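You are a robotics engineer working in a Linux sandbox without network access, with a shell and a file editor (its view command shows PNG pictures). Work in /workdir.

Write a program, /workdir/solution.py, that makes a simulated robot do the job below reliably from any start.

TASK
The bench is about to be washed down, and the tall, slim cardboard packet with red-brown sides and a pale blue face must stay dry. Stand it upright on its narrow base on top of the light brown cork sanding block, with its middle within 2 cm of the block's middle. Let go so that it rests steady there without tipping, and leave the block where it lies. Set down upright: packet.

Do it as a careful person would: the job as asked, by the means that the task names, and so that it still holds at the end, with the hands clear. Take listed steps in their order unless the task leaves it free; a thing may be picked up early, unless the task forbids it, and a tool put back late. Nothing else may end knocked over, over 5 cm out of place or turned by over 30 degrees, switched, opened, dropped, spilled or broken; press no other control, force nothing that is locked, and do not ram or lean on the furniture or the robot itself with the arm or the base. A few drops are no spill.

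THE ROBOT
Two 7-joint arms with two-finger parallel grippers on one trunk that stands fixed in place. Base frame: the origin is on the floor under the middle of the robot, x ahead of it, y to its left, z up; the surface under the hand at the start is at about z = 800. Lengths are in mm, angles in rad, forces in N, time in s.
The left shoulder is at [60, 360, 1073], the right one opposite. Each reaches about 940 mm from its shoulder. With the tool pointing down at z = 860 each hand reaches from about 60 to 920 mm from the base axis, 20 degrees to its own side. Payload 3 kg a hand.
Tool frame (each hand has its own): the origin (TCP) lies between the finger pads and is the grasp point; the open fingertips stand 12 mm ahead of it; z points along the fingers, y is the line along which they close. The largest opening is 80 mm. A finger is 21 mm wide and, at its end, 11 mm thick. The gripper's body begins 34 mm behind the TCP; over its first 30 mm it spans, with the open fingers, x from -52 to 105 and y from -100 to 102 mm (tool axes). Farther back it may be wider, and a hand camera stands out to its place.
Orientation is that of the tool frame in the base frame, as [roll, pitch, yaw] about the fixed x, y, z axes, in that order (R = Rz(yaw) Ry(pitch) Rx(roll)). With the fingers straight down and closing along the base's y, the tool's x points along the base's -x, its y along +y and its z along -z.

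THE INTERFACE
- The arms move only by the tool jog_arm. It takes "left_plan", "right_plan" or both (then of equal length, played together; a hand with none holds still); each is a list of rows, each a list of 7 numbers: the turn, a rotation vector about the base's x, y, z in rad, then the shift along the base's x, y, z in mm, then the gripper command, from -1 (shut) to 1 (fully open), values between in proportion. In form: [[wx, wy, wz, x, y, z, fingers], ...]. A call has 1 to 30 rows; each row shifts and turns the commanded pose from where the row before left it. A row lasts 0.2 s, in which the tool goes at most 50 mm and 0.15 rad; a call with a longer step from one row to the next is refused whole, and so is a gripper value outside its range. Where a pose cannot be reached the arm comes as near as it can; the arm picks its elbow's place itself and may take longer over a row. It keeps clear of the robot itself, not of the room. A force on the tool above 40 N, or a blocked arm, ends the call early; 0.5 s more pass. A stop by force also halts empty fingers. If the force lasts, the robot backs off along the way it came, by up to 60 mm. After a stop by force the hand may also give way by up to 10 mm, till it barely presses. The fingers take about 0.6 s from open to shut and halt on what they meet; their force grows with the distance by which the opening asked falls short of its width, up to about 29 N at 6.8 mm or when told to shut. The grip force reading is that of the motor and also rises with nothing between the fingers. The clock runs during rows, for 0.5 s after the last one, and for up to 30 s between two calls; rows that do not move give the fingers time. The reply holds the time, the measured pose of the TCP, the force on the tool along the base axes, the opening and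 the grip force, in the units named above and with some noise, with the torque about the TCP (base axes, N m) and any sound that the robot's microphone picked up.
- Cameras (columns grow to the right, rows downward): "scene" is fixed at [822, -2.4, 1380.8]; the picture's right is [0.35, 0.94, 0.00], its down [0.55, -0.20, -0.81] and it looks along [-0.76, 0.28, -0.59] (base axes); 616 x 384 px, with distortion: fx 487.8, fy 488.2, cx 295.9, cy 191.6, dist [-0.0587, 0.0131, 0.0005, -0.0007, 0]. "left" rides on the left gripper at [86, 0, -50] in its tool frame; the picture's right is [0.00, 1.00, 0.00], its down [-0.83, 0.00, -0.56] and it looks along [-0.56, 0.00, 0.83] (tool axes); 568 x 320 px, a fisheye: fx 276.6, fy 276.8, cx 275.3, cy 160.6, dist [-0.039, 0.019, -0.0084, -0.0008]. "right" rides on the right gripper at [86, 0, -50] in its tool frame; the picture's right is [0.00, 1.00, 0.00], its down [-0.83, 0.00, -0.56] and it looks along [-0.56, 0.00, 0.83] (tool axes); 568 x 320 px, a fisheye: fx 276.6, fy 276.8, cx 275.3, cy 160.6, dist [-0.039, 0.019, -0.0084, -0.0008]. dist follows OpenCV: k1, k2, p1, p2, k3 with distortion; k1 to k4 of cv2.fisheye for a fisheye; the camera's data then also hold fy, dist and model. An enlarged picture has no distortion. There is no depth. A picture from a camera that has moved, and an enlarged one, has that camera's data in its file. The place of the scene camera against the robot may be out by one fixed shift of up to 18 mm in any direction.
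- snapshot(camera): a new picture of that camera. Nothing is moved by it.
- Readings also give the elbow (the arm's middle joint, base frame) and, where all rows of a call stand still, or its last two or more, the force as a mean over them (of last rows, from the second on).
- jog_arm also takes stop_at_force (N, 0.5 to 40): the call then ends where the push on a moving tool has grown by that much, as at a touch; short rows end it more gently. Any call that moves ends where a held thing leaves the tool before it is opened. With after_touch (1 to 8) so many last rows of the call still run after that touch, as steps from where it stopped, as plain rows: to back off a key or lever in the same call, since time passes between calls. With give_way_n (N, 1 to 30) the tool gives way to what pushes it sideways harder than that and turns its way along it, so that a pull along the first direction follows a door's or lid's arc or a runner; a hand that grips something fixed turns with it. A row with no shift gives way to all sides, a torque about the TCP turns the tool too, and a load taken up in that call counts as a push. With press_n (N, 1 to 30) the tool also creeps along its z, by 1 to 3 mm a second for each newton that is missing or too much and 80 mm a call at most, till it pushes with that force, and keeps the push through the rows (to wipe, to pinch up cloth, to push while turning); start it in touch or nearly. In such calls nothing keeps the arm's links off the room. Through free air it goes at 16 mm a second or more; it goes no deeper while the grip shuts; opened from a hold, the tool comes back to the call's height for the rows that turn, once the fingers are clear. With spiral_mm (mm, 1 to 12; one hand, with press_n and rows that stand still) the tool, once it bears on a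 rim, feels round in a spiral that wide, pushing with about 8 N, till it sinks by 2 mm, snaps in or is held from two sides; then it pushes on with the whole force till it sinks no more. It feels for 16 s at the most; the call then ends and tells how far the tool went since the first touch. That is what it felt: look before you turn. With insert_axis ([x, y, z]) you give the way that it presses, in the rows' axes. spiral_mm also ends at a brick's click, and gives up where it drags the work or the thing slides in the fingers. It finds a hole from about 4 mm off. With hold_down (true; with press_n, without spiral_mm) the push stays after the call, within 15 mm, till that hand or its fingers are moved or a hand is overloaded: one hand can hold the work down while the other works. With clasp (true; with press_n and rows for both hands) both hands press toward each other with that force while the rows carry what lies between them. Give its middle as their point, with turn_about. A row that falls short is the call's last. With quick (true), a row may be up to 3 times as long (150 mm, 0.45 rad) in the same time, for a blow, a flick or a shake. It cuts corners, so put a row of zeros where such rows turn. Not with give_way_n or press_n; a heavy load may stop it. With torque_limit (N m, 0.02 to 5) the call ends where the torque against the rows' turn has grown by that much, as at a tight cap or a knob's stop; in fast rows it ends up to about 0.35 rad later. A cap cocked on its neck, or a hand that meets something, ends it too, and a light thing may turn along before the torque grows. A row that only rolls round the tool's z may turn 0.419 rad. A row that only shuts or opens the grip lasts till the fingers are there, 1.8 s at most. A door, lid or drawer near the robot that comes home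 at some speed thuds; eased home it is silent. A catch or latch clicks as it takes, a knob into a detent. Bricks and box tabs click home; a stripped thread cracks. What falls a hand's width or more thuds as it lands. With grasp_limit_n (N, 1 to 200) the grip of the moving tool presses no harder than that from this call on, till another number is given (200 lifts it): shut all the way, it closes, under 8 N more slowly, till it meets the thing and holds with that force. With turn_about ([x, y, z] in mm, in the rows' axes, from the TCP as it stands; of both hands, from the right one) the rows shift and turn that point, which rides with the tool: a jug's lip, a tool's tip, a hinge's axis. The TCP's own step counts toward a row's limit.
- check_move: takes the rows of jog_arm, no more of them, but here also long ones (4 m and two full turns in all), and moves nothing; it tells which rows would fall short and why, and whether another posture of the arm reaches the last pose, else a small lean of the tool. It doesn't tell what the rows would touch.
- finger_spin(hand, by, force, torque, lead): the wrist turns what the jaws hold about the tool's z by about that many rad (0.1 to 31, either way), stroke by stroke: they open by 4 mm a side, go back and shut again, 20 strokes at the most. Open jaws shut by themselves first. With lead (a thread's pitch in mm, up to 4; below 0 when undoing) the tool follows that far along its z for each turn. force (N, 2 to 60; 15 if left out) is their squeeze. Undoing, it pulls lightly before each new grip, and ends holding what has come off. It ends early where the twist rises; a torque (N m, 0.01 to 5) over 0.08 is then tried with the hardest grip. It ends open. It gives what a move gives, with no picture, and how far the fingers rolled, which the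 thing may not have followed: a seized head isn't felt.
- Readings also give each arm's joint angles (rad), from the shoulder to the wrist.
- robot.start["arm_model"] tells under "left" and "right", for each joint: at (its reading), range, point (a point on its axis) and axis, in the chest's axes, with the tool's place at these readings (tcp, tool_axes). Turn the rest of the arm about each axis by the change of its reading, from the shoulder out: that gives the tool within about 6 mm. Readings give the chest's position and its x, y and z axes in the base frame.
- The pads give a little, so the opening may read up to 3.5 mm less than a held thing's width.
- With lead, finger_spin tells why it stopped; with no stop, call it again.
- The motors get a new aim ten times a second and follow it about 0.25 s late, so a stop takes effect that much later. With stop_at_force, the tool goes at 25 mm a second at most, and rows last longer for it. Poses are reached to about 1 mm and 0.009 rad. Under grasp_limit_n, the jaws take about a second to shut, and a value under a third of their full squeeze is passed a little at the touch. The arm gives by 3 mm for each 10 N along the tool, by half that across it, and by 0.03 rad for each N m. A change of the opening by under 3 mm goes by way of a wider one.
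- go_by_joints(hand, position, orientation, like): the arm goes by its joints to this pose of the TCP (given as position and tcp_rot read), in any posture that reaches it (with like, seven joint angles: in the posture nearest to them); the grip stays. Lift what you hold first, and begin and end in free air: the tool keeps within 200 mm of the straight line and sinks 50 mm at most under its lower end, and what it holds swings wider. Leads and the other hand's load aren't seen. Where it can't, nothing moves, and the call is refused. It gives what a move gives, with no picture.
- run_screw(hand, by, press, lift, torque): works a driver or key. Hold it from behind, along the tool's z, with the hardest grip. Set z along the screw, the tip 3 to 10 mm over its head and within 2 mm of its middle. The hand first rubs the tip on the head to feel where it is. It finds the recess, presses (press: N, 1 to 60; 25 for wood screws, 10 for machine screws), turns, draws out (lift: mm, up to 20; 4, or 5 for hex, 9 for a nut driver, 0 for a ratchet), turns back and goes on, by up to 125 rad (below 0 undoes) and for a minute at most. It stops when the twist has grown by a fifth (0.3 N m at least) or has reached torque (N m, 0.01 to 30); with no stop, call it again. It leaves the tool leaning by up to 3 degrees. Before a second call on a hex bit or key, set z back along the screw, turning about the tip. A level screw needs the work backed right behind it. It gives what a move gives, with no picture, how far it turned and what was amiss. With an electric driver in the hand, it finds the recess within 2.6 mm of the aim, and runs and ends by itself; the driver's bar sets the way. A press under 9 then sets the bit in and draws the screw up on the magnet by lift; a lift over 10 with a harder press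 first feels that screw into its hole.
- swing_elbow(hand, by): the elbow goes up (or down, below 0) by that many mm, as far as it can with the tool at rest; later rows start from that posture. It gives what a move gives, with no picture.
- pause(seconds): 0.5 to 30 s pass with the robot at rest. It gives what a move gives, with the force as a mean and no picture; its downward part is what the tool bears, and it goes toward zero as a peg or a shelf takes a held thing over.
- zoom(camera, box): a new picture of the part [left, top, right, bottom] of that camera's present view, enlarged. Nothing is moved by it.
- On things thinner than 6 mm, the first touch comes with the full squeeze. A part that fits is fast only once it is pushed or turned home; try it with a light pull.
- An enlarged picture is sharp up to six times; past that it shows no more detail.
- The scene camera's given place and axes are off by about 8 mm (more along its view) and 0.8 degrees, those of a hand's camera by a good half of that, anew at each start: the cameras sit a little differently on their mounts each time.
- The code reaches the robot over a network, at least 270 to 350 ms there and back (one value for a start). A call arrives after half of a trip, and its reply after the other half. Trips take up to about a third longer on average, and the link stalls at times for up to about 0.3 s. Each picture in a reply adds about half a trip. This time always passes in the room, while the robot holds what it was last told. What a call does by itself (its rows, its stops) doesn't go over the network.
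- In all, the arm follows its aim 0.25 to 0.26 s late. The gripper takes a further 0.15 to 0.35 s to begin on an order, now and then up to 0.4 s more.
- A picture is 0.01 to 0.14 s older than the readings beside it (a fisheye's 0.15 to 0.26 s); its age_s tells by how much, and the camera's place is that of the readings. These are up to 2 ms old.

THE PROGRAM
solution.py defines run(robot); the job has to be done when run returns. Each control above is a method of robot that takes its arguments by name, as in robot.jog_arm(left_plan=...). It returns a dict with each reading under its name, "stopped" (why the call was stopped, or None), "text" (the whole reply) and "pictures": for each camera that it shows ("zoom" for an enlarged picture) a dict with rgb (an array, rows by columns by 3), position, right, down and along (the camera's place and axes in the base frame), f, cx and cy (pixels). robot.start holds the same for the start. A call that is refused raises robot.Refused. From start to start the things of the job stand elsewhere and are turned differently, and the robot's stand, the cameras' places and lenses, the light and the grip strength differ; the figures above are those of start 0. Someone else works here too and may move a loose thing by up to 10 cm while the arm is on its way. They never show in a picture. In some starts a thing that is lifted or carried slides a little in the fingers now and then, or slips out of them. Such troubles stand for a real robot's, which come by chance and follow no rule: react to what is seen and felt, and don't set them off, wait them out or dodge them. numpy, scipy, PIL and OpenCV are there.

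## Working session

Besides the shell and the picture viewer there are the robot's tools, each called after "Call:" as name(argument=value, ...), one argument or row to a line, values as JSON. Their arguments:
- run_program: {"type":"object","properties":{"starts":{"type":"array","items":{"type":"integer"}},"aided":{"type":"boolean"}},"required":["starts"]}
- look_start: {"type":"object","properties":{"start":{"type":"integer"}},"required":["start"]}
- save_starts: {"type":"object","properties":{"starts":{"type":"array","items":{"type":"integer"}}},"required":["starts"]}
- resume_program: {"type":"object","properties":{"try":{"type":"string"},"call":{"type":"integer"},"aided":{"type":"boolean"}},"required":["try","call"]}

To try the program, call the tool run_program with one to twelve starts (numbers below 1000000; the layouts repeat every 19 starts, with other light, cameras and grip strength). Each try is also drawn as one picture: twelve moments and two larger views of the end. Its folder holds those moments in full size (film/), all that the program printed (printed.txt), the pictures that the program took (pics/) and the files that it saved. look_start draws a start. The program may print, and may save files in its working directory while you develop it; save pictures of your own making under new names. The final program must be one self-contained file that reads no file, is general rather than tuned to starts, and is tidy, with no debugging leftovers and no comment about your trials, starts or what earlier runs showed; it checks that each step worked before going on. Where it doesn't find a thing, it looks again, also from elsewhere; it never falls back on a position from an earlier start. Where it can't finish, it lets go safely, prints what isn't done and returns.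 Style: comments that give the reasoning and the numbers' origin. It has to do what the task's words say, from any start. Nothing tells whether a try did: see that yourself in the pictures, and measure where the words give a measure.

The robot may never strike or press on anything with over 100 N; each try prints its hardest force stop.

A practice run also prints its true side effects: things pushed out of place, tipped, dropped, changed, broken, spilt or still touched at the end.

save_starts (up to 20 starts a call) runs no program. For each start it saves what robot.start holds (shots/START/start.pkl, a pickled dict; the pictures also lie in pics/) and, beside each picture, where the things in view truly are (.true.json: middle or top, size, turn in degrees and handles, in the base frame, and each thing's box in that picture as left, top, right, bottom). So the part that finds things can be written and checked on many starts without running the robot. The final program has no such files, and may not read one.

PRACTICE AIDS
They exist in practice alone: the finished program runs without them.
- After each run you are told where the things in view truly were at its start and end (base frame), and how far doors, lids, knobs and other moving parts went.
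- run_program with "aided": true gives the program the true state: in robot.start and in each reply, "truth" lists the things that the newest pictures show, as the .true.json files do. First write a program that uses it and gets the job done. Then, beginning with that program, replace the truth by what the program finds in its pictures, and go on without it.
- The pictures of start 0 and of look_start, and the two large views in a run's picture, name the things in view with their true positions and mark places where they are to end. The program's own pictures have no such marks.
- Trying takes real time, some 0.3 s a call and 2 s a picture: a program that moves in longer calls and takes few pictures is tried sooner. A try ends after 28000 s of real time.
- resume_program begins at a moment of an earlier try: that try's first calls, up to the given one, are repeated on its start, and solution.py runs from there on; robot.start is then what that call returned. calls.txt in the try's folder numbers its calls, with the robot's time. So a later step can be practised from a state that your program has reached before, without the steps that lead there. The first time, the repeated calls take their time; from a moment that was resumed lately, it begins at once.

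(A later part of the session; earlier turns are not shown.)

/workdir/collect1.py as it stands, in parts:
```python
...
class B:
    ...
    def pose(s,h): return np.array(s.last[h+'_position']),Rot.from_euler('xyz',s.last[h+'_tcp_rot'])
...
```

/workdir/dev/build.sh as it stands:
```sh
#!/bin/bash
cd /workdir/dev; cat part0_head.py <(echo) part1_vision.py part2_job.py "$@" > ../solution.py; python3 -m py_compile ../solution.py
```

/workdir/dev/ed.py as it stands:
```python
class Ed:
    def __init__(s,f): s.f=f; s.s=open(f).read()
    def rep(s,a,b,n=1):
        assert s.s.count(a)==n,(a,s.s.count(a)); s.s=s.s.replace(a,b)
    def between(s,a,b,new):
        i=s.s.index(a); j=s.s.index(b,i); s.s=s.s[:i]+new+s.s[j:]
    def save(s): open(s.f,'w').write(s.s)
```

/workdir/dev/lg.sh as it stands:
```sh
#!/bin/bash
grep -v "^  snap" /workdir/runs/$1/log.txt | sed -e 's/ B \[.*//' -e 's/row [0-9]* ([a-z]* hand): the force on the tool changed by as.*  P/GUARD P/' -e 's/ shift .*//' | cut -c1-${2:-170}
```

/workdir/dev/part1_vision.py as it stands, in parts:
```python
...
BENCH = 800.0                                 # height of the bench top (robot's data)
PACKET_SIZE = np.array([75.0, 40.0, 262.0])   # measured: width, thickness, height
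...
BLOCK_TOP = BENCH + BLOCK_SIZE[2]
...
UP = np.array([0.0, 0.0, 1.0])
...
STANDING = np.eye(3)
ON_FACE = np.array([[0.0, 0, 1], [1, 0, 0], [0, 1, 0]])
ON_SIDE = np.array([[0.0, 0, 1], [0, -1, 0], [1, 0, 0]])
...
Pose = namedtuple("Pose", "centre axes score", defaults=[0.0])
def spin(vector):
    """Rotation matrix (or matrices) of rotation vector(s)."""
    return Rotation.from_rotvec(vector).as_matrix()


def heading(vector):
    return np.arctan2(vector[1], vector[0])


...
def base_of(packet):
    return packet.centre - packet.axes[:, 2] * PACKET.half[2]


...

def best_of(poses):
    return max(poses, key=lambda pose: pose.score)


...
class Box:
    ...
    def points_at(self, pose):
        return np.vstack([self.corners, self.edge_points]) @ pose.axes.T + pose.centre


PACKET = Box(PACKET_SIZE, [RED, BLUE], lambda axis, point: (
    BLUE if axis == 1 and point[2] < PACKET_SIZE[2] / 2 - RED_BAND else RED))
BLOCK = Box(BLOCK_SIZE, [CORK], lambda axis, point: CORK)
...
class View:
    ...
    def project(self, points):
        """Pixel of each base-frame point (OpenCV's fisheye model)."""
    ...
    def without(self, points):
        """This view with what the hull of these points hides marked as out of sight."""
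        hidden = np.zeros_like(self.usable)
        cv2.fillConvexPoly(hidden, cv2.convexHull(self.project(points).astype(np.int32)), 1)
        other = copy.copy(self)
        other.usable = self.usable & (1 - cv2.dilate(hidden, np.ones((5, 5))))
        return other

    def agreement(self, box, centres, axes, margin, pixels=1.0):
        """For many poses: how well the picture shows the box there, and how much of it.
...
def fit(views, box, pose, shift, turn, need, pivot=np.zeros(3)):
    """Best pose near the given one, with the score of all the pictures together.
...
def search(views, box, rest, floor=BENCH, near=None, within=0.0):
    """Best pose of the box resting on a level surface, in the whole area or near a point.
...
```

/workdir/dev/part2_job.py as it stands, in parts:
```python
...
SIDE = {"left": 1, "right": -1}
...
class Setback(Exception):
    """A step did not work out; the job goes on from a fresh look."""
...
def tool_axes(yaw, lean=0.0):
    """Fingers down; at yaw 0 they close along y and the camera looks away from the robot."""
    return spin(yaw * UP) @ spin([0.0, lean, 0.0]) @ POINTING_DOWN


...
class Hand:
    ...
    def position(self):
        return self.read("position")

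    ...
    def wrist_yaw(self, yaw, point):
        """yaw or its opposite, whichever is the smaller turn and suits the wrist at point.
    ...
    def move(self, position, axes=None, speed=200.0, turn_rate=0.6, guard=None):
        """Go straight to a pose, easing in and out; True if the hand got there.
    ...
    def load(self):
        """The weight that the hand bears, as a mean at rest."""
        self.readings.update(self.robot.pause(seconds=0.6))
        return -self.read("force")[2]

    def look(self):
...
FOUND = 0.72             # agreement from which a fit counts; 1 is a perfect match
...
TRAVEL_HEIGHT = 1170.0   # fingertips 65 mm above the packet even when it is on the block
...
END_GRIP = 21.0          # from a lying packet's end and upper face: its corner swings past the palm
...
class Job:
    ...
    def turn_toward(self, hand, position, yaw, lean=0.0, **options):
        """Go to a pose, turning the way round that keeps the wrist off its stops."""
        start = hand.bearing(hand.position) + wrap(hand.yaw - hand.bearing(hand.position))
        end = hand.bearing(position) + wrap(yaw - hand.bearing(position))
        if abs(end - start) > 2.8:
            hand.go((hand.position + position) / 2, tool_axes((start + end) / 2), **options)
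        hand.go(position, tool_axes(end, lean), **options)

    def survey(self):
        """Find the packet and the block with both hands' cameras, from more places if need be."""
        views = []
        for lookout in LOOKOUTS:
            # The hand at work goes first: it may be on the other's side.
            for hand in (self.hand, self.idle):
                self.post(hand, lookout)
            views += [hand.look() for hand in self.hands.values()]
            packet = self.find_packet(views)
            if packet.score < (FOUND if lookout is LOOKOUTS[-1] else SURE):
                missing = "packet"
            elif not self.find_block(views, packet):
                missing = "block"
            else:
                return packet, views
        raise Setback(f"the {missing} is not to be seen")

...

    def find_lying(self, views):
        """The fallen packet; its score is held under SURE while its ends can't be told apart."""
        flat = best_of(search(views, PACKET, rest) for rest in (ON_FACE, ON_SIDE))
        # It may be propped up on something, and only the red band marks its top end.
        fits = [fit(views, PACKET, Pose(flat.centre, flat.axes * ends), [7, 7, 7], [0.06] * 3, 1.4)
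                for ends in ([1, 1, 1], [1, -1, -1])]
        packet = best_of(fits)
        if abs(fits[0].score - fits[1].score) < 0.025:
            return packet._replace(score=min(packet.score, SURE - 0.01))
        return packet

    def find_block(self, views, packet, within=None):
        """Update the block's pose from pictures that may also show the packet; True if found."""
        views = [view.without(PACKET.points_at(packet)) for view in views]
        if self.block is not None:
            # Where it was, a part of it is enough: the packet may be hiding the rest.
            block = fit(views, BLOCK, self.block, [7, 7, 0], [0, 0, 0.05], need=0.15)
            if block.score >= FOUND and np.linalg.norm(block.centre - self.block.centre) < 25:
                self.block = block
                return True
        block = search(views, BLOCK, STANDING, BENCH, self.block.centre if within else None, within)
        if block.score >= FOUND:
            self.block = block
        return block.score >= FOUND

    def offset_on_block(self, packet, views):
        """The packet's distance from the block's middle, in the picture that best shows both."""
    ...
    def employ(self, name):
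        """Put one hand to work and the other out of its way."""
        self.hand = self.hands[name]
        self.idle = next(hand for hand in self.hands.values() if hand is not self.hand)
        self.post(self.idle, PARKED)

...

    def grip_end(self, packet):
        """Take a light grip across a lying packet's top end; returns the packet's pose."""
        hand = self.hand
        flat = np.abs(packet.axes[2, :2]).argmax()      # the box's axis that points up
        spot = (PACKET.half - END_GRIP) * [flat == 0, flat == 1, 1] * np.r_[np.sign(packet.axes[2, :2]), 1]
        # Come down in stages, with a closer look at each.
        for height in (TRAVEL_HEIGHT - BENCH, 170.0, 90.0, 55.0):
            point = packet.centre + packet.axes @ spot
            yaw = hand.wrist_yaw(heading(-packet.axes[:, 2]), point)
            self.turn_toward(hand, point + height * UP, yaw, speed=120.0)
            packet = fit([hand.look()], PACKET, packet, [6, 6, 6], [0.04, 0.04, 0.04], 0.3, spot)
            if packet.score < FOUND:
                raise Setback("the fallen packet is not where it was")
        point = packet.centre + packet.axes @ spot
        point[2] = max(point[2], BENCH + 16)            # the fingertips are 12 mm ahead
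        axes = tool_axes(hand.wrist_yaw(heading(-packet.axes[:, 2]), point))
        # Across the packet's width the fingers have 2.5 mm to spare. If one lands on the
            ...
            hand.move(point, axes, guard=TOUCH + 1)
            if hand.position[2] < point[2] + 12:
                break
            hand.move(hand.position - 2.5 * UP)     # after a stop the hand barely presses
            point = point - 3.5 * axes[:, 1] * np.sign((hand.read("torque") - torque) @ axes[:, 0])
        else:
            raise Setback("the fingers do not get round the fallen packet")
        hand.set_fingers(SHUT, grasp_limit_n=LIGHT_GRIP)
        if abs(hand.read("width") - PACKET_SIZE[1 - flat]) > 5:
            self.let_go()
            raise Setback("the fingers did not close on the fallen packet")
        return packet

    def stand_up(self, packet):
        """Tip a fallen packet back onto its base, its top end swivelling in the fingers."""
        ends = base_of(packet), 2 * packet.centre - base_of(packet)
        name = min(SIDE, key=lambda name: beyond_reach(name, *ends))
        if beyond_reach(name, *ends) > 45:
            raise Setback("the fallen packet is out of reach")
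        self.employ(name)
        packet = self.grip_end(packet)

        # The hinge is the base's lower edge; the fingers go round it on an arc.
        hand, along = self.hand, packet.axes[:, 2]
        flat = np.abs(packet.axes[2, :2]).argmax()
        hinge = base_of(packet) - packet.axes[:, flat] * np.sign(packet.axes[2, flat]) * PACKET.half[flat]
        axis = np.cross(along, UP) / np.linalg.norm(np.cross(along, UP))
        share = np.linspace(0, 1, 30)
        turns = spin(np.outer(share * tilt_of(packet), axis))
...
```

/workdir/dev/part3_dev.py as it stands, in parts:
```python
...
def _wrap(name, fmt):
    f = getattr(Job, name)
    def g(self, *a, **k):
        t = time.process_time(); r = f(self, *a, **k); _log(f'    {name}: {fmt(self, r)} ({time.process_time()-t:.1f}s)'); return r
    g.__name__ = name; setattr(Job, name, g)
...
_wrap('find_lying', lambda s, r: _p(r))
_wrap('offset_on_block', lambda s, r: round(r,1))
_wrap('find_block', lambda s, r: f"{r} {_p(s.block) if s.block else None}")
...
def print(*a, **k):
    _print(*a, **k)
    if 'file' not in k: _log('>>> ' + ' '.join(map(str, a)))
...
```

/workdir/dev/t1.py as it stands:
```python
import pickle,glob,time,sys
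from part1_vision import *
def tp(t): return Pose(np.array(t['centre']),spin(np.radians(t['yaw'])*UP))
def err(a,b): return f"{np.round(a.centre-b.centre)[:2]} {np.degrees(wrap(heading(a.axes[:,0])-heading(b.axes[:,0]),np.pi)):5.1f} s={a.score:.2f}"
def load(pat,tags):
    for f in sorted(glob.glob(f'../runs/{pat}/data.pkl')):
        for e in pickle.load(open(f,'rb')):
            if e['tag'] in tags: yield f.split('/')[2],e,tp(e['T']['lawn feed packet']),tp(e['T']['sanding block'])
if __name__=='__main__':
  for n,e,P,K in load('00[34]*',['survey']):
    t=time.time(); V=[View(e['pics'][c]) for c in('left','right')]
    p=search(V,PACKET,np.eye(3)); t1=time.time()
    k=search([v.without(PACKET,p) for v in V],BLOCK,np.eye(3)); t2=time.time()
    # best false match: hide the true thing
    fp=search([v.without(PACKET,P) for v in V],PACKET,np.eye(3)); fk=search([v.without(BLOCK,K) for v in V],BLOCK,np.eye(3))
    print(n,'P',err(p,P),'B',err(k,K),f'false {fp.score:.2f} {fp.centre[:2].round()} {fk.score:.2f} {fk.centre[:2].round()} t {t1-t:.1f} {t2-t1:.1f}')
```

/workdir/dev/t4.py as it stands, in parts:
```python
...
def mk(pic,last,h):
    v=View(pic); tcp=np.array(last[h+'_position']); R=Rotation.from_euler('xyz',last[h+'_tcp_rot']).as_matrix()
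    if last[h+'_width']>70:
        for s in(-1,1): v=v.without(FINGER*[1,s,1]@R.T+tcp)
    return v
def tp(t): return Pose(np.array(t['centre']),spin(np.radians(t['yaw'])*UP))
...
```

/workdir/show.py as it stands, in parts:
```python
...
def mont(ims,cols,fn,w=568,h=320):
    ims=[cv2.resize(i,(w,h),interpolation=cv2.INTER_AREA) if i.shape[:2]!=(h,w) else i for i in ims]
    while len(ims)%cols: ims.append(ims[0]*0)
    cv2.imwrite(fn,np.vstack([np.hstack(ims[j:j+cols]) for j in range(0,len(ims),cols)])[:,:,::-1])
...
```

Call:
run_program(
  starts=[21,22,23,24],
  aided=true,
)

```text
start 21: the program ran to its end; ended at 240 s after 73 calls; force stops 0; side effects: feed packet tipped; picture: runs/009_start21/film.png
truly, at the start (base frame, mm): lawn feed packet middle [298.0, -49.0, 931.0], turned -85.0 degrees; sanding block middle [468.0, -311.0, 815.0], turned 68.0 degrees; measuring tape hook middle [720.0, -59.0, 817.0], slid to 50.0 (shut 0.0, open 50.0); measuring tape middle [745.0, -1.0, 817.0], slid to 50.0 (shut 0.0, open 50.0); measuring tape middle [763.0, 46.0, 817.0], slid to 50.0 (shut 0.0, open 50.0); measuring tape middle [781.0, 93.0, 817.0], slid to 50.0 (shut 0.0, open 50.0)
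truly, at the end (base frame, mm): lawn feed packet middle [468.0, -313.0, 961.0], turned 67.0 degrees; sanding block middle [468.0, -311.0, 815.0], turned 68.0 degrees
truly, parts that move: measuring tape hook slides from 0 (shut) to 50 (open) mm: 50 at the start, 50 to 50 on the way, 50 at the end; measuring tape slides from 0 (shut) to 50 (open) mm: 50 at the start, 44 to 50 on the way, 50 at the end; spray bottle trigger turns from 0 (shut) to 20 (open) degrees: -0 at the start, -0 to -0 on the way, -0 at the end
toppled 0 [-0.09  1.   -0.  ]
Done: the packet stands on the block, 13 mm from its middle.

start 22: the program ran to its end; ended at 210 s after 77 calls; force stops 0; side effects: none; picture: runs/009_start22/film.png
truly, at the start (base frame, mm): lawn feed packet middle [415.0, 90.0, 931.0], turned -90.0 degrees; sanding block middle [448.0, -260.0, 815.0], turned -94.0 degrees; measuring tape middle [745.0, 49.0, 817.0], slid to 50.0 (shut 0.0, open 50.0); measuring tape hook middle [720.0, -9.0, 817.0], slid to 50.0 (shut 0.0, open 50.0); measuring tape middle [763.0, 96.0, 817.0], slid to 50.0 (shut 0.0, open 50.0); measuring tape middle [781.0, 143.0, 817.0], slid to 50.0 (shut 0.0, open 50.0)
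truly, at the end (base frame, mm): lawn feed packet middle [448.0, -263.0, 961.0], turned -94.0 degrees; sanding block middle [448.0, -260.0, 815.0], turned -94.0 degrees
truly, parts that move: measuring tape slides from 0 (shut) to 50 (open) mm: 50 at the start, 44 to 50 on the way, 50 at the end; measuring tape hook slides from 0 (shut) to 50 (open) mm: 50 at the start, 50 to 50 on the way, 50 at the end; roller wheel turns from 0 (shut) to 360 (open) degrees: -0.2 at the start, -0.2 to -0.2 on the way, -0.2 at the end; tape release button slides from 0 (shut) to 3 (open) mm: -0 at the start, -0 to -0 on the way, -0 at the end; spray bottle trigger turns from 0 (shut) to 20 (open) degrees: -0 at the start, -0 to -0 on the way, -0 at the end
toppled 1 [1. 0. 0.]
Done: the packet stands on the block, 9 mm from its middle.

start 23: the program ran to its end; ended at 372 s after 97 calls; force stops 0; side effects: none; picture: runs/009_start23/film.png
truly, at the start (base frame, mm): lawn feed packet middle [517.0, 143.0, 931.0], turned 71.0 degrees; sanding block middle [396.0, -67.0, 815.0], turned 156.0 degrees; eraser middle [623.0, 425.0, 806.0], turned -155.0 degrees; pencil middle [698.0, 475.0, 804.0], turned 172.0 degrees; measuring tape hook middle [720.0, -9.0, 817.0], slid to 50.0 (shut 0.0, open 50.0); sponge middle [503.0, 540.0, 816.0]; paint brush middle [673.0, 540.0, 808.0], turned 4.0 degrees; measuring tape middle [799.0, 189.0, 817.0], slid to 44.0 (shut 0.0, open 50.0); measuring tape middle [781.0, 142.0, 817.0], slid to 50.0 (shut 0.0, open 50.0); tape measure middle [842.0, 226.0, 817.0], turned -111.0 degrees; measuring tape middle [763.0, 96.0, 817.0], slid to 50.0 (shut 0.0, open 50.0); measuring tape middle [745.0, 49.0, 817.0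], slid to 50.0 (shut 0.0, open 50.0); beeswax block middle [613.0, 625.0, 811.0], turned -168.0 degrees
truly, at the end (base frame, mm): lawn feed packet middle [391.0, -103.0, 961.0], turned -26.0 degrees; sanding block middle [395.0, -103.0, 815.0], turned 155.0 degrees
truly, parts that move: measuring tape hook slides from 0 (shut) to 50 (open) mm: 50 at the start, 50 to 50 on the way, 50 at the end; measuring tape slides from 0 (shut) to 50 (open) mm: 44 at the start, 44 to 50 on the way, 50 at the end; spray bottle trigger turns from 0 (shut) to 20 (open) degrees: -0 at the start, -0 to -0 on the way, -0 at the end; tape release button slides from 0 (shut) to 3 (open) mm: -0 at the start, -0 to -0 on the way, -0 at the end
toppled 0 [-0.33 -0.95 -0.  ]
Setback: the packet slipped out of the fingers.
Done: the packet stands on the block, 4 mm from its middle.

start 24: the program ran to its end; ended at 45 s after 26 calls; force stops 0; side effects: feed packet tipped; picture: runs/009_start24/film.png
truly, at the start (base frame, mm): lawn feed packet middle [316.0, 153.0, 931.0], turned 149.0 degrees; sanding block middle [379.0, -40.0, 815.0], turned -102.0 degrees; sponge middle [550.0, 459.0, 816.0]; measuring tape hook middle [670.0, -59.0, 817.0], slid to 50.0 (shut 0.0, open 50.0); spray bottle trigger middle [533.0, 669.0, 1025.0], turned to -0.0 degrees (shut 0.0, open 20.0); spray bottle middle [540.0, 633.0, 935.0], turned -80.0 degrees; eraser middle [670.0, 344.0, 806.0], turned -155.0 degrees; measuring tape middle [695.0, -1.0, 817.0], slid to 50.0 (shut 0.0, open 50.0); twisted wire middle [850.0, -245.0, 840.0]; beeswax block middle [660.0, 544.0, 811.0], turned -168.0 degrees; measuring tape middle [713.0, 46.0, 817.0], slid to 50.0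 (shut 0.0, open 50.0); paint brush middle [720.0, 459.0, 808.0], turned 4.0 degrees; pencil middle [745.0, 394.0, 804.0], turned 172.0 degrees; glue bottle middle [640.0, 654.0, 887.0], turned -170.0 degrees; measuring tape middle [731.0, 92.0, 817.0], slid to 50.0 (shut 0.0, open 50.0); measuring tape middle [749.0, 139.0, 817.0], slid to 44.0 (shut 0.0, open 50.0)
truly, at the end (base frame, mm): lawn feed packet middle [458.0, 55.0, 837.0], turned -117.0 degrees; sanding block middle [379.0, -40.0, 815.0], turned -102.0 degrees
truly, parts that move: measuring tape hook slides from 0 (shut) to 50 (open) mm: 50 at the start, 50 to 50 on the way, 50 at the end; spray bottle trigger turns from 0 (shut) to 20 (open) degrees: -0 at the start, -0 to -0 on the way, -0 at the end; measuring tape slides from 0 (shut) to 50 (open) mm: 50 at the start, 44 to 50 on the way, 50 at the end
toppled 0 [ 0.86 -0.52 -0.  ]
Setback: the left hand did not get to [ 340  260 1370].
Setback: the left hand did not get to [ 340  260 1370].
Setback: the left hand did not get to [ 340  260 1370].
Setback: the left hand did not get to [ 340  260 1370].
Setback: the left hand did not get to [ 340  260 1370].
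Setback: the left hand did not get to [ 340  260 1370].
Setback: the left hand did not get to [ 340  260 1370].
Setback: the left hand did not get to [ 340  260 1370].
Not done: the packet is not known to stand on the block (the left hand did not get to [ 340  260 1370]).
```

```bash
cd /workdir; dev/lg.sh 009_start24 260| sed -n '3,14p'; for s in 21 22 23; do echo; dev/lg.sh 009_start$s 130| grep -E -A1 "find_lying|stand_up [lr] " | grep -vE "^--|find_block|post/"| head -14; done; grep -n "find_lying" -B3 runs/009_start21/log.txt | grep snap
```

```text
6.8 prepare/rise r [569.5, -181.9, 1169.5] F[-0.3, 0.6, -0.6] w80.1   P [316, 153, 931] 149 0
8.9 prepare/set_fingers r [569.6, -182.0, 1169.5] F[-0.5, 0.5, -0.2] w0.1   P [316, 153, 931] 149 0
12.9 prepare/turn_toward r [249.5, 189.5, 1168.7] F[0.0, 0.3, 1.0] w0.1   P [316, 153, 931] 149 0
15.0 prepare r [255.5, 189.2, 1059.6] F[0.1, -0.2, -0.1] w0.1   P [316, 153, 931] 149 0
18.6 prepare r [367.0, 122.3, 1057.6] F[0.3, 0.6, -0.1] w0.1   P [458, 55, 837] -117 90
20.7 prepare/rise r [368.2, 122.8, 1172.9] F[-0.1, 0.0, 0.4] w0.1   P [458, 55, 837] -117 90
22.7 prepare/set_fingers r [368.0, 122.8, 1172.8] F[-0.6, -0.2, -0.2] w79.8   P [458, 55, 837] -117 90
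24.6 prepare r [368.0, 122.8, 1172.8] F[0.4, -0.3, -0.3] w79.8   P [458, 55, 837] -117 90
>>> toppled 0 [ 0.86 -0.52 -0.  ]
27.2 survey/post/turn_toward l [342.5, 278.4, 1364.5] F[-0.1, 0.0, -0.5] w80.1  ['row 9 (row 9: the arm would meet the other arm; short by 9.0 mm and 0.0 rad)'] P [458, 55, 837] -117 90
>>> Setback: the left hand did not get to [ 340  260 1370].
28.5 recover/set_fingers l [342.6, 278.9, 1364.4] F[0.1, -0.4, -0.1] w80.1   P [458, 55, 837] -117 90

    find_lying: [276. 115. 850.] yaw -77 tilt 82.0 s=0.79 (36.9s)
    find_lying: [277. 116. 843.] yaw -74 tilt 95.4 s=0.97 (59.8s)
131.3 stand_up r [256.9, 310.2, 1043.0] F[0.0, 0.3, 7.6] w39.9   P [257, 311, 936] 97 169
    see_in_hand: rel [ -4.4  -4.7 115.9] base [262. 339. 798.] tilt 10.1
139.8 stand_up r [252.6, 348.7, 1035.9] F[1.0, 0.1, 0.5] w40.1   P [255, 333, 932] 97 179
    see_in_hand: rel [ 13.   -4.6 111.9] base [262. 338. 793.] tilt 1.3

    find_lying: [578.  95. 821.] yaw 90 tilt 90.0 s=0.82 (29.3s)
92.7 stand_up l [425.5, 92.2, 1038.6] F[-0.4, -1.7, 7.3] w74.7   P [422, 92, 932] -90 5
    see_in_hand: rel [ -0.2  -3.7 105.2] base [411.  88. 803.] tilt 6.7
101.0 stand_up l [397.5, 92.1, 1036.1] F[1.4, 0.2, 0.1] w74.8   P [407, 92, 931] -90 1
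    see_in_hand: rel [-13.3  -3.2 103.8] base [411.  88. 801.] tilt 0.3

    find_lying: [465. -40. 837.] yaw 58 tilt 81.9 s=0.79 (26.1s)
    find_lying: [460. -46. 845.] yaw 77 tilt 88.2 s=0.79 (35.8s)
    find_lying: [460. -46. 845.] yaw 76 tilt 88.3 s=0.79 (53.9s)
160.7 stand_up r [450.1, -98.1, 964.3] F[0.4, 0.4, -0.3] w24.3 row 9 (right hand): the held thing left the tool; the comma  P [468
>>> Setback: the packet slipped out of the fingers.
    find_lying: [467. -36. 839.] yaw 61 tilt 81.1 s=0.79 (13.9s)
    find_lying: [461. -39. 852.] yaw 19 tilt 86.6 s=0.79 (24.6s)
    find_lying: [461. -39. 852.] yaw 17 tilt 86.8 s=0.79 (43.9s)
289.5 stand_up r [516.8, 135.1, 1038.6] F[-0.5, 1.6, 4.2] w39.8   P [511, 117, 932] 74 1
    see_in_hand: rel [ 17.4  -1.2 111.3] base [513. 118. 796.] tilt 0.2
14-  snap0 left survey
15-  snap1 right survey
20-  snap2 left survey
21-  snap3 right survey
```

```bash
cd /workdir/dev; cat > t9.py <<'EOF'
from t4 import *
from t2 import draw
sys.path.insert(0,'..'); from show import mont
ims=[]
for r,c,h,ids in (('009_start21',[277,122,837],np.arctan2(1,-.12),(0,1,2,3)),('009_start23',[462,-42,840],np.arctan2(-.95,-.33),(0,1,2,3))):
  S=pickle.load(open(f'../runs/{r}/shots.pkl','rb'))
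  for i in ids:
    e=S[i]; v=mk(e['pic'],e['last'],e['cam']); A=spin(h*UP)@ON_SIDE; out=f'{r} {i}'
    for ends in([1,1,1],[1,-1,-1]):
        p=fit([v],PACKET,Pose(np.array(c,float),A*ends),[7,7,7],[.06]*3,.7); out+=f' {p.score:.2f}'
    print(out); x,y=v.project(np.array([c],float))[0].astype(int); x=np.clip(x,90,478); y=np.clip(y,50,270)
    ims.append(cv2.resize(e['pic']['rgb'][y-50:y+50,x-90:x+90],(426,240),interpolation=cv2.INTER_CUBIC))
mont(ims,4,'../pics/show.png',426,240)
EOF
python3 t9.py
```

```text
009_start21 0 0.97 0.97
009_start21 1 0.97 0.96
009_start21 2 0.30 0.30
009_start21 3 0.39 0.30
009_start23 0 0.90 0.87
009_start23 1 0.93 0.92
009_start23 2 0.91 0.93
009_start23 3 0.95 0.94
```

View /workdir/pics/show.png

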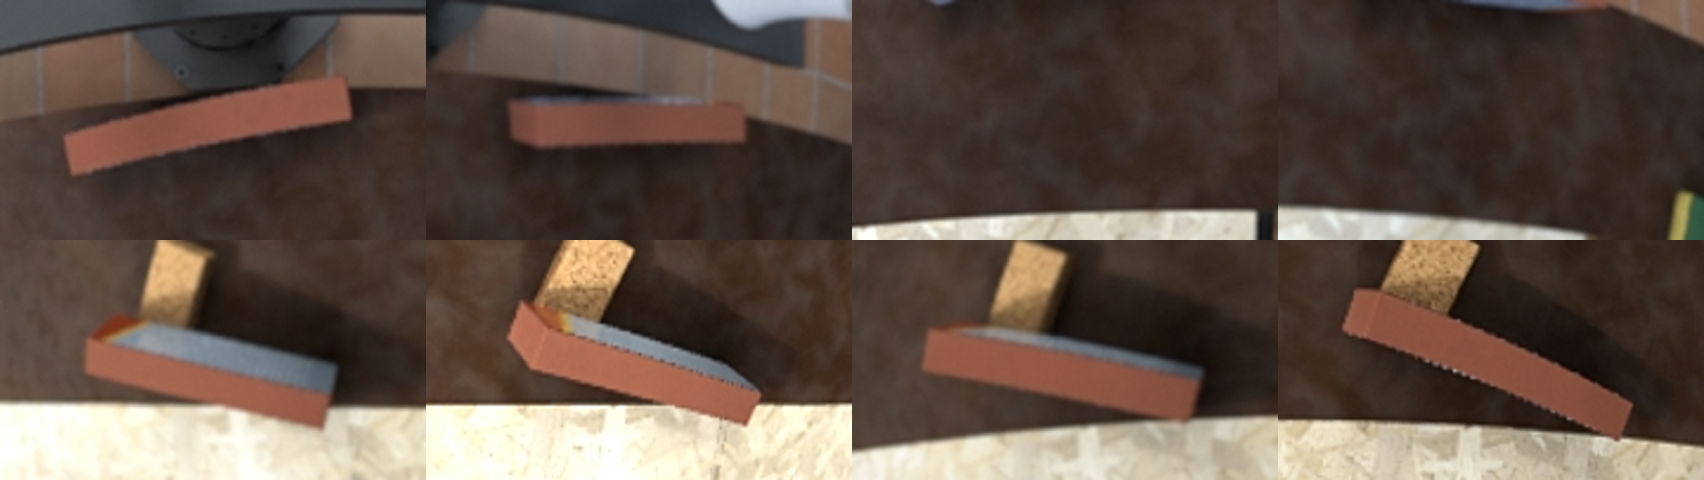

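```bash
cd /workdir/dev; python3 - <<'EOF'
from ed import Ed
e=Ed('part2_job.py')
e.between('    def find_lying(','    def find_block(','''    def find_lying(self, views):
        flat = best_of(search(views, PACKET, rest) for rest in (ON_FACE, ON_SIDE))
        # It may be propped up on the block or on something else.
        return best_of([flat, fit(views, PACKET, flat, [7, 7, 7], [0.06] * 3, need=1.4)])

''')
e.rep('''            # The hand at work goes first: it may be on the other's side.
            for hand in (self.hand, self.idle):
''','''            # A hand that is over on the other's side makes way first.
            for hand in sorted(self.hands.values(), key=lambda h: SIDE[h.name] * h.position[1]):
''')
e.between('    def grip_end(self, packet):','''        point = packet.centre + packet.axes @ spot
        point[2]''','''    def tell_ends(self, packet):
        """The lying packet's pose, its top end told by the red band on a face seen from aside."""
        hand = self.hand
        yaw = hand.wrist_yaw(heading(packet.axes[:, 2]) + np.pi / 2, packet.centre)
        aside = packet.centre + 90 * tool_axes(yaw)[:, 0]
        self.turn_toward(hand, np.r_[packet.centre[:2], TRAVEL_HEIGHT], yaw)
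        hand.move(np.r_[aside[:2], BENCH + 270])
        view = hand.look()
        twins = [fit([view], PACKET, Pose(packet.centre, packet.axes * flip), [7, 7, 7], [0.05] * 3, 0.6)
                 for flip in ([1, 1, 1], [1, -1, -1])]
        centre, axes, score = best_of(twins)
        if score < FOUND:
            raise Setback("the fallen packet is not where it was")
        # With the outline held the same, only the colours of the faces decide.
        both = np.array([axes, axes * [1, -1, -1]])
        return Pose(centre, both[view.agreement(PACKET, np.array([centre] * 2), both, 3.0)[0].argmax()])

    def grip_end(self, packet):
        """Take a light grip across a lying packet's top end; returns the packet's pose."""
        hand = self.hand
        flat, upper = upper_face(packet)
        spot = (upper + UP) * (PACKET.half - END_GRIP)
        # Come down in stages, with a closer look at each.
        for height in (250.0, 150.0, 90.0, 55.0):
            point = packet.centre + packet.axes @ spot
            yaw = hand.wrist_yaw(heading(-packet.axes[:, 2]), point)
            self.turn_toward(hand, point + height * UP, yaw, speed=120.0)
            packet = fit([hand.look()], PACKET, packet, [6, 6, 6], [0.04] * 3, 0.3, spot)
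            if packet.score < FOUND:
                raise Setback("the fallen packet is not where it was")
''')
e.rep("packet = self.grip_end(packet)","packet = self.grip_end(self.tell_ends(packet))")
e.rep('''        flat = np.abs(packet.axes[2, :2]).argmax()
        hinge = base_of(packet) - packet.axes[:, flat] * np.sign(packet.axes[2, flat]) * PACKET.half[flat]
''','''        hinge = base_of(packet) - packet.axes @ (upper_face(packet) * PACKET.half)
''')
e.rep("flat, upper = upper_face(packet)","upper = upper_face(packet)")
e.rep("PACKET_SIZE[1 - flat]","np.abs(np.cross(upper, UP)) @ PACKET_SIZE")
e.save()
v=Ed('part1_vision.py')
v.rep('''def best_of(''','''def upper_face(packet):
    """For a lying packet: the direction, in its own axes, of the face that is on top."""
    rise = packet.axes[2] * [1, 1, 0]
    return np.sign(rise) * (np.arange(3) == np.abs(rise).argmax())


def best_of(''')
v.save()
d=Ed('part3_dev.py')
d.rep("_wrap('offset_on_block'","_wrap('tell_ends', lambda s, r: f'{r.centre.round()} top toward {r.axes[:,2].round(2)}')\n_wrap('offset_on_block'")
d.save()
EOF
./build.sh part3_dev.py part4_topple.py
```

```text
(no output)
```

Call:
run_program(
  starts=[21,24,25,26,27],
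  aided=true,
)

```text
start 21: the program ran to its end; ended at 204 s after 74 calls; force stops 0; side effects: none; picture: runs/010_start21/film.png
truly, at the start (base frame, mm): lawn feed packet middle [298.0, -49.0, 931.0], turned -85.0 degrees; sanding block middle [468.0, -311.0, 815.0], turned 68.0 degrees; measuring tape hook middle [720.0, -59.0, 817.0], slid to 50.0 (shut 0.0, open 50.0); measuring tape middle [745.0, -1.0, 817.0], slid to 50.0 (shut 0.0, open 50.0); measuring tape middle [763.0, 46.0, 817.0], slid to 50.0 (shut 0.0, open 50.0); measuring tape middle [781.0, 93.0, 817.0], slid to 50.0 (shut 0.0, open 50.0)
truly, at the end (base frame, mm): lawn feed packet middle [468.0, -315.0, 961.0], turned -113.0 degrees; sanding block middle [468.0, -311.0, 815.0], turned 68.0 degrees
truly, parts that move: measuring tape hook slides from 0 (shut) to 50 (open) mm: 50 at the start, 50 to 50 on the way, 50 at the end; measuring tape slides from 0 (shut) to 50 (open) mm: 50 at the start, 50 to 50 on the way, 50 at the end; spray bottle trigger turns from 0 (shut) to 20 (open) degrees: -0 at the start, -0 to -0 on the way, -0 at the end
toppled 0 [-0.09  1.   -0.  ]
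Done: the packet stands on the block, 6 mm from its middle.

start 24: the program ran to its end; ended at 180 s after 65 calls; force stops 0; side effects: none; picture: runs/010_start24/film.png
truly, at the start (base frame, mm): lawn feed packet middle [316.0, 153.0, 931.0], turned 149.0 degrees; sanding block middle [379.0, -40.0, 815.0], turned -102.0 degrees; sponge middle [550.0, 459.0, 816.0]; measuring tape hook middle [670.0, -59.0, 817.0], slid to 50.0 (shut 0.0, open 50.0); spray bottle trigger middle [533.0, 669.0, 1025.0], turned to -0.0 degrees (shut 0.0, open 20.0); spray bottle middle [540.0, 633.0, 935.0], turned -80.0 degrees; eraser middle [670.0, 344.0, 806.0], turned -155.0 degrees; measuring tape middle [695.0, -1.0, 817.0], slid to 50.0 (shut 0.0, open 50.0); twisted wire middle [850.0, -245.0, 840.0]; beeswax block middle [660.0, 544.0, 811.0], turned -168.0 degrees; measuring tape middle [713.0, 46.0, 817.0], slid to 50.0 (shut 0.0, open 50.0); paint brush middle [720.0, 459.0, 808.0], turned 4.0 degrees; pencil middle [745.0, 394.0, 804.0], turned 172.0 degrees; glue bottle middle [640.0, 654.0, 887.0], turned -170.0 degrees; measuring tape middle [731.0, 92.0, 817.0], slid to 50.0 (shut 0.0, open 50.0); measuring tape middle [749.0, 139.0, 817.0], slid to 44.0 (shut 0.0, open 50.0)
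truly, at the end (base frame, mm): lawn feed packet middle [379.0, -41.0, 961.0], turned -102.0 degrees; sanding block middle [379.0, -40.0, 815.0], turned -102.0 degrees
truly, parts that move: measuring tape hook slides from 0 (shut) to 50 (open) mm: 50 at the start, 50 to 50 on the way, 50 at the end; spray bottle trigger turns from 0 (shut) to 20 (open) degrees: -0 at the start, -0 to -0 on the way, -0 at the end; measuring tape slides from 0 (shut) to 50 (open) mm: 50 at the start, 0 to 50 on the way, 50 at the end; tape release button slides from 0 (shut) to 3 (open) mm: -0 at the start, -0 to -0 on the way, -0 at the end
toppled 0 [ 0.86 -0.52 -0.  ]
Done: the packet stands on the block, 4 mm from its middle.

start 25: the program ran to its end; ended at 296 s after 116 calls; force stops 0; side effects: none; picture: runs/010_start25/film.png
truly, at the start (base frame, mm): lawn feed packet middle [384.0, 225.0, 931.0], turned -9.0 degrees; sanding block middle [468.0, -263.0, 815.0], turned -119.0 degrees; measuring tape middle [745.0, 49.0, 817.0], slid to 50.0 (shut 0.0, open 50.0); measuring tape hook middle [720.0, -9.0, 817.0], slid to 50.0 (shut 0.0, open 50.0); measuring tape middle [763.0, 96.0, 817.0], slid to 50.0 (shut 0.0, open 50.0)
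truly, at the end (base frame, mm): lawn feed packet middle [468.0, -266.0, 961.0], turned 60.0 degrees; sanding block middle [468.0, -263.0, 815.0], turned -119.0 degrees
truly, parts that move: measuring tape slides from 0 (shut) to 50 (open) mm: 50 at the start, 44 to 50 on the way, 50 at the end; measuring tape hook slides from 0 (shut) to 50 (open) mm: 50 at the start, 50 to 50 on the way, 50 at the end; tape release button slides from 0 (shut) to 3 (open) mm: -0 at the start, -0 to -0 on the way, -0 at the end; roller wheel turns from 0 (shut) to 360 (open) degrees: -0.2 at the start, -0.2 to -0.2 on the way, -0.2 at the end; spray bottle trigger turns from 0 (shut) to 20 (open) degrees: -0 at the start, -0 to -0 on the way, -0 at the end
toppled 0 [ 0.99 -0.16  0.  ]
Setback: the packet slipped out of the fingers.
Setback: the packet has slid too far down in the fingers.
Done: the packet stands on the block, 4 mm from its middle.

start 26: the program ran to its end; ended at 188 s after 70 calls; force stops 0; side effects: none; picture: runs/010_start26/film.png
truly, at the start (base frame, mm): lawn feed packet middle [416.0, 218.0, 931.0], turned -94.0 degrees; sanding block middle [455.0, -192.0, 815.0], turned -148.0 degrees; eraser middle [671.0, 375.0, 806.0], turned -155.0 degrees; sponge middle [551.0, 490.0, 816.0]; pencil middle [746.0, 425.0, 804.0], turned 172.0 degrees; paint brush middle [721.0, 490.0, 808.0], turned 4.0 degrees; measuring tape middle [799.0, 139.0, 817.0], slid to 44.0 (shut 0.0, open 50.0); measuring tape hook middle [720.0, -59.0, 817.0], slid to 50.0 (shut 0.0, open 50.0); tape measure middle [842.0, 177.0, 817.0], turned -111.0 degrees; measuring tape middle [781.0, 93.0, 817.0], slid to 50.0 (shut 0.0, open 50.0); beeswax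 block middle [661.0, 575.0, 811.0], turned -168.0 degrees; twisted wire middle [900.0, -244.0, 840.0]; spray bottle middle [541.0, 665.0, 935.0], turned -80.0 degrees; measuring tape middle [763.0, 46.0, 817.0], slid to 50.0 (shut 0.0, open 50.0); tape release button middle [869.0, 154.0, 817.0], slid to -0.0 (shut 0.0, open 3.0); measuring tape middle [745.0, -1.0, 817.0], slid to 50.0 (shut 0.0, open 50.0)
truly, at the end (base frame, mm): lawn feed packet middle [456.0, -193.0, 961.0], turned -145.0 degrees; sanding block middle [455.0, -192.0, 815.0], turned -148.0 degrees
truly, parts that move: measuring tape slides from 0 (shut) to 50 (open) mm: 44 at the start, 0 to 50 on the way, 50 at the end; measuring tape hook slides from 0 (shut) to 50 (open) mm: 50 at the start, 50 to 50 on the way, 50 at the end; tape release button slides from 0 (shut) to 3 (open) mm: -0 at the start, -0 to -0 on the way, -0 at the end; roller wheel turns from 0 (shut) to 360 (open) degrees: -0.2 at the start, -0.2 to -0.2 on the way, -0.2 at the end
toppled 1 [ 1.   -0.07  0.  ]
Done: the packet stands on the block, 12 mm from its middle.

start 27: the program ran to its end; ended at 191 s after 69 calls; force stops 0; side effects: none; picture: runs/010_start27/film.png
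truly, at the start (base frame, mm): lawn feed packet middle [351.0, 92.0, 931.0], turned -24.0 degrees; sanding block middle [415.0, -193.0, 815.0], turned 119.0 degrees; measuring tape hook middle [770.0, 41.0, 817.0], slid to 50.0 (shut 0.0, open 50.0); measuring tape middle [795.0, 99.0, 817.0], slid to 50.0 (shut 0.0, open 50.0); measuring tape middle [813.0, 146.0, 817.0], slid to 50.0 (shut 0.0, open 50.0)
truly, at the end (base frame, mm): lawn feed packet middle [414.0, -195.0, 961.0], turned -60.0 degrees; sanding block middle [415.0, -193.0, 815.0], turned 119.0 degrees
truly, parts that move: measuring tape hook slides from 0 (shut) to 50 (open) mm: 50 at the start, 50 to 50 on the way, 50 at the end; measuring tape slides from 0 (shut) to 50 (open) mm: 50 at the start, 0 to 50 on the way, 50 at the end; spray bottle trigger turns from 0 (shut) to 20 (open) degrees: -0 at the start, -0 to -0 on the way, -0 at the end
toppled 1 [0.41 0.91 0.  ]
Done: the packet stands on the block, 5 mm from its middle.
```

```bash
cd /workdir/dev; cat > t8.py <<'EOF'
from t4 import *
def items():
    for f in sorted(glob.glob('../runs/0*/shots.pkl')):
        S=pickle.load(open(f,'rb'))
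        if len(S)<2: continue
        e=S[-1]; P=tp(e['T']['lawn feed packet']) if 'lawn feed packet' in e['T'] else None
        if P is None or P.centre[2]<950 or 'survey' not in e['who']: continue
        yield f.split('/')[2],[(e['pic'],e['last'],e['cam']) for e in S[-2:]],P,tp(e['T']['sanding block'])
def one(a):
    n,ps,P,K=a
    V=[mk(*p) for p in ps]; out=n
    hi=search(V,PACKET,STANDING,BLOCK_TOP,P.centre,40); r=[]
    for turn in([0,0,.1],[.03,.03,.1]):
        out+=' |'
        for v in V:
            u=fit([v],PACKET,hi,[7,7,0],turn,.7,np.array([0,0,-131.])); l=fit([v.without(PACKET.points_at(u))],BLOCK,K,[7,7,0],[0,0,.05],.6)
            d=((base_of(u)-l.centre)-(P.centre-K.centre))[:2]; r.append((*d,u.score,l.score,np.linalg.norm(v.eye-K.centre)))
            out+=f' {d.round()} {u.score:.2f} {l.score:.2f};'
    return out,r
if __name__=='__main__':
    from multiprocessing import Pool
    R=[]
    with Pool() as p:
        for o,r in p.imap(one,items()): R.append(r)
    R=np.array(R); np.save('off.npy',R); nrm=lambda d:np.linalg.norm(d,axis=-1)
    for k,name in((0,'rigid'),(2,'tilt')):
        X=R[:,k:k+2]; i=np.arange(len(X))
        print(name,'best',np.sort(nrm(X[i,X[:,:,2:4].min(2).argmax(1),:2])).round()[::-1][:10])
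        print(name,'near',np.sort(nrm(X[i,X[:,:,4].argmin(1),:2])).round()[::-1][:10])
        w=np.clip(X[:,:,2:4].min(2)-.5,.001,1); print(name,'mean',np.sort(nrm((X[:,:,:2]*w[...,None]).sum(1)/w.sum(1)[:,None])).round()[::-1][:10], len(X))
EOF
OMP_NUM_THREADS=1 python3 t8.py
```

```text
rigid best [10.  9.  8.  6.  5.  5.  5.  5.  4.  4.]
rigid near [10.  9.  8.  7.  6.  5.  5.  5.  5.  5.]
rigid mean [7. 5. 5. 5. 5. 4. 4. 4. 3. 3.] 17
tilt best [12. 11. 11. 11.  8.  7.  7.  7.  6.  5.]
tilt near [13. 12. 11. 11. 11.  8.  7.  7.  7.  6.]
tilt mean [9. 6. 6. 6. 6. 5. 4. 4. 4. 4.] 17
```

```bash
cd /workdir/dev; python3 - <<'EOF'
from ed import Ed
e=Ed('part2_job.py')
e.between('    def offset_on_block(','    def employ(','''    def offset_on_block(self, packet, views):
        """The packet's distance from the block's middle, as a mean over the pictures.

        It is taken within each picture, so that the error of the camera's place cancels.
        """
        offsets, weights = [], []
        for view in views:
            upper = fit([view], PACKET, packet, [7, 7, 0], [0, 0, 0.1], need=0.7)
            lower = fit([view.without(PACKET.points_at(upper))], BLOCK, self.block,
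                        [7, 7, 0], [0, 0, 0.05], need=0.6)
            offsets.append((upper.centre - lower.centre)[:2])
            weights.append(max(min(upper.score, lower.score) - 0.5, 0.001))
        return np.linalg.norm(np.average(offsets, axis=0, weights=weights))

''')
e.save()
EOF
./build.sh part3_dev.py
```

```text
(no output)
```

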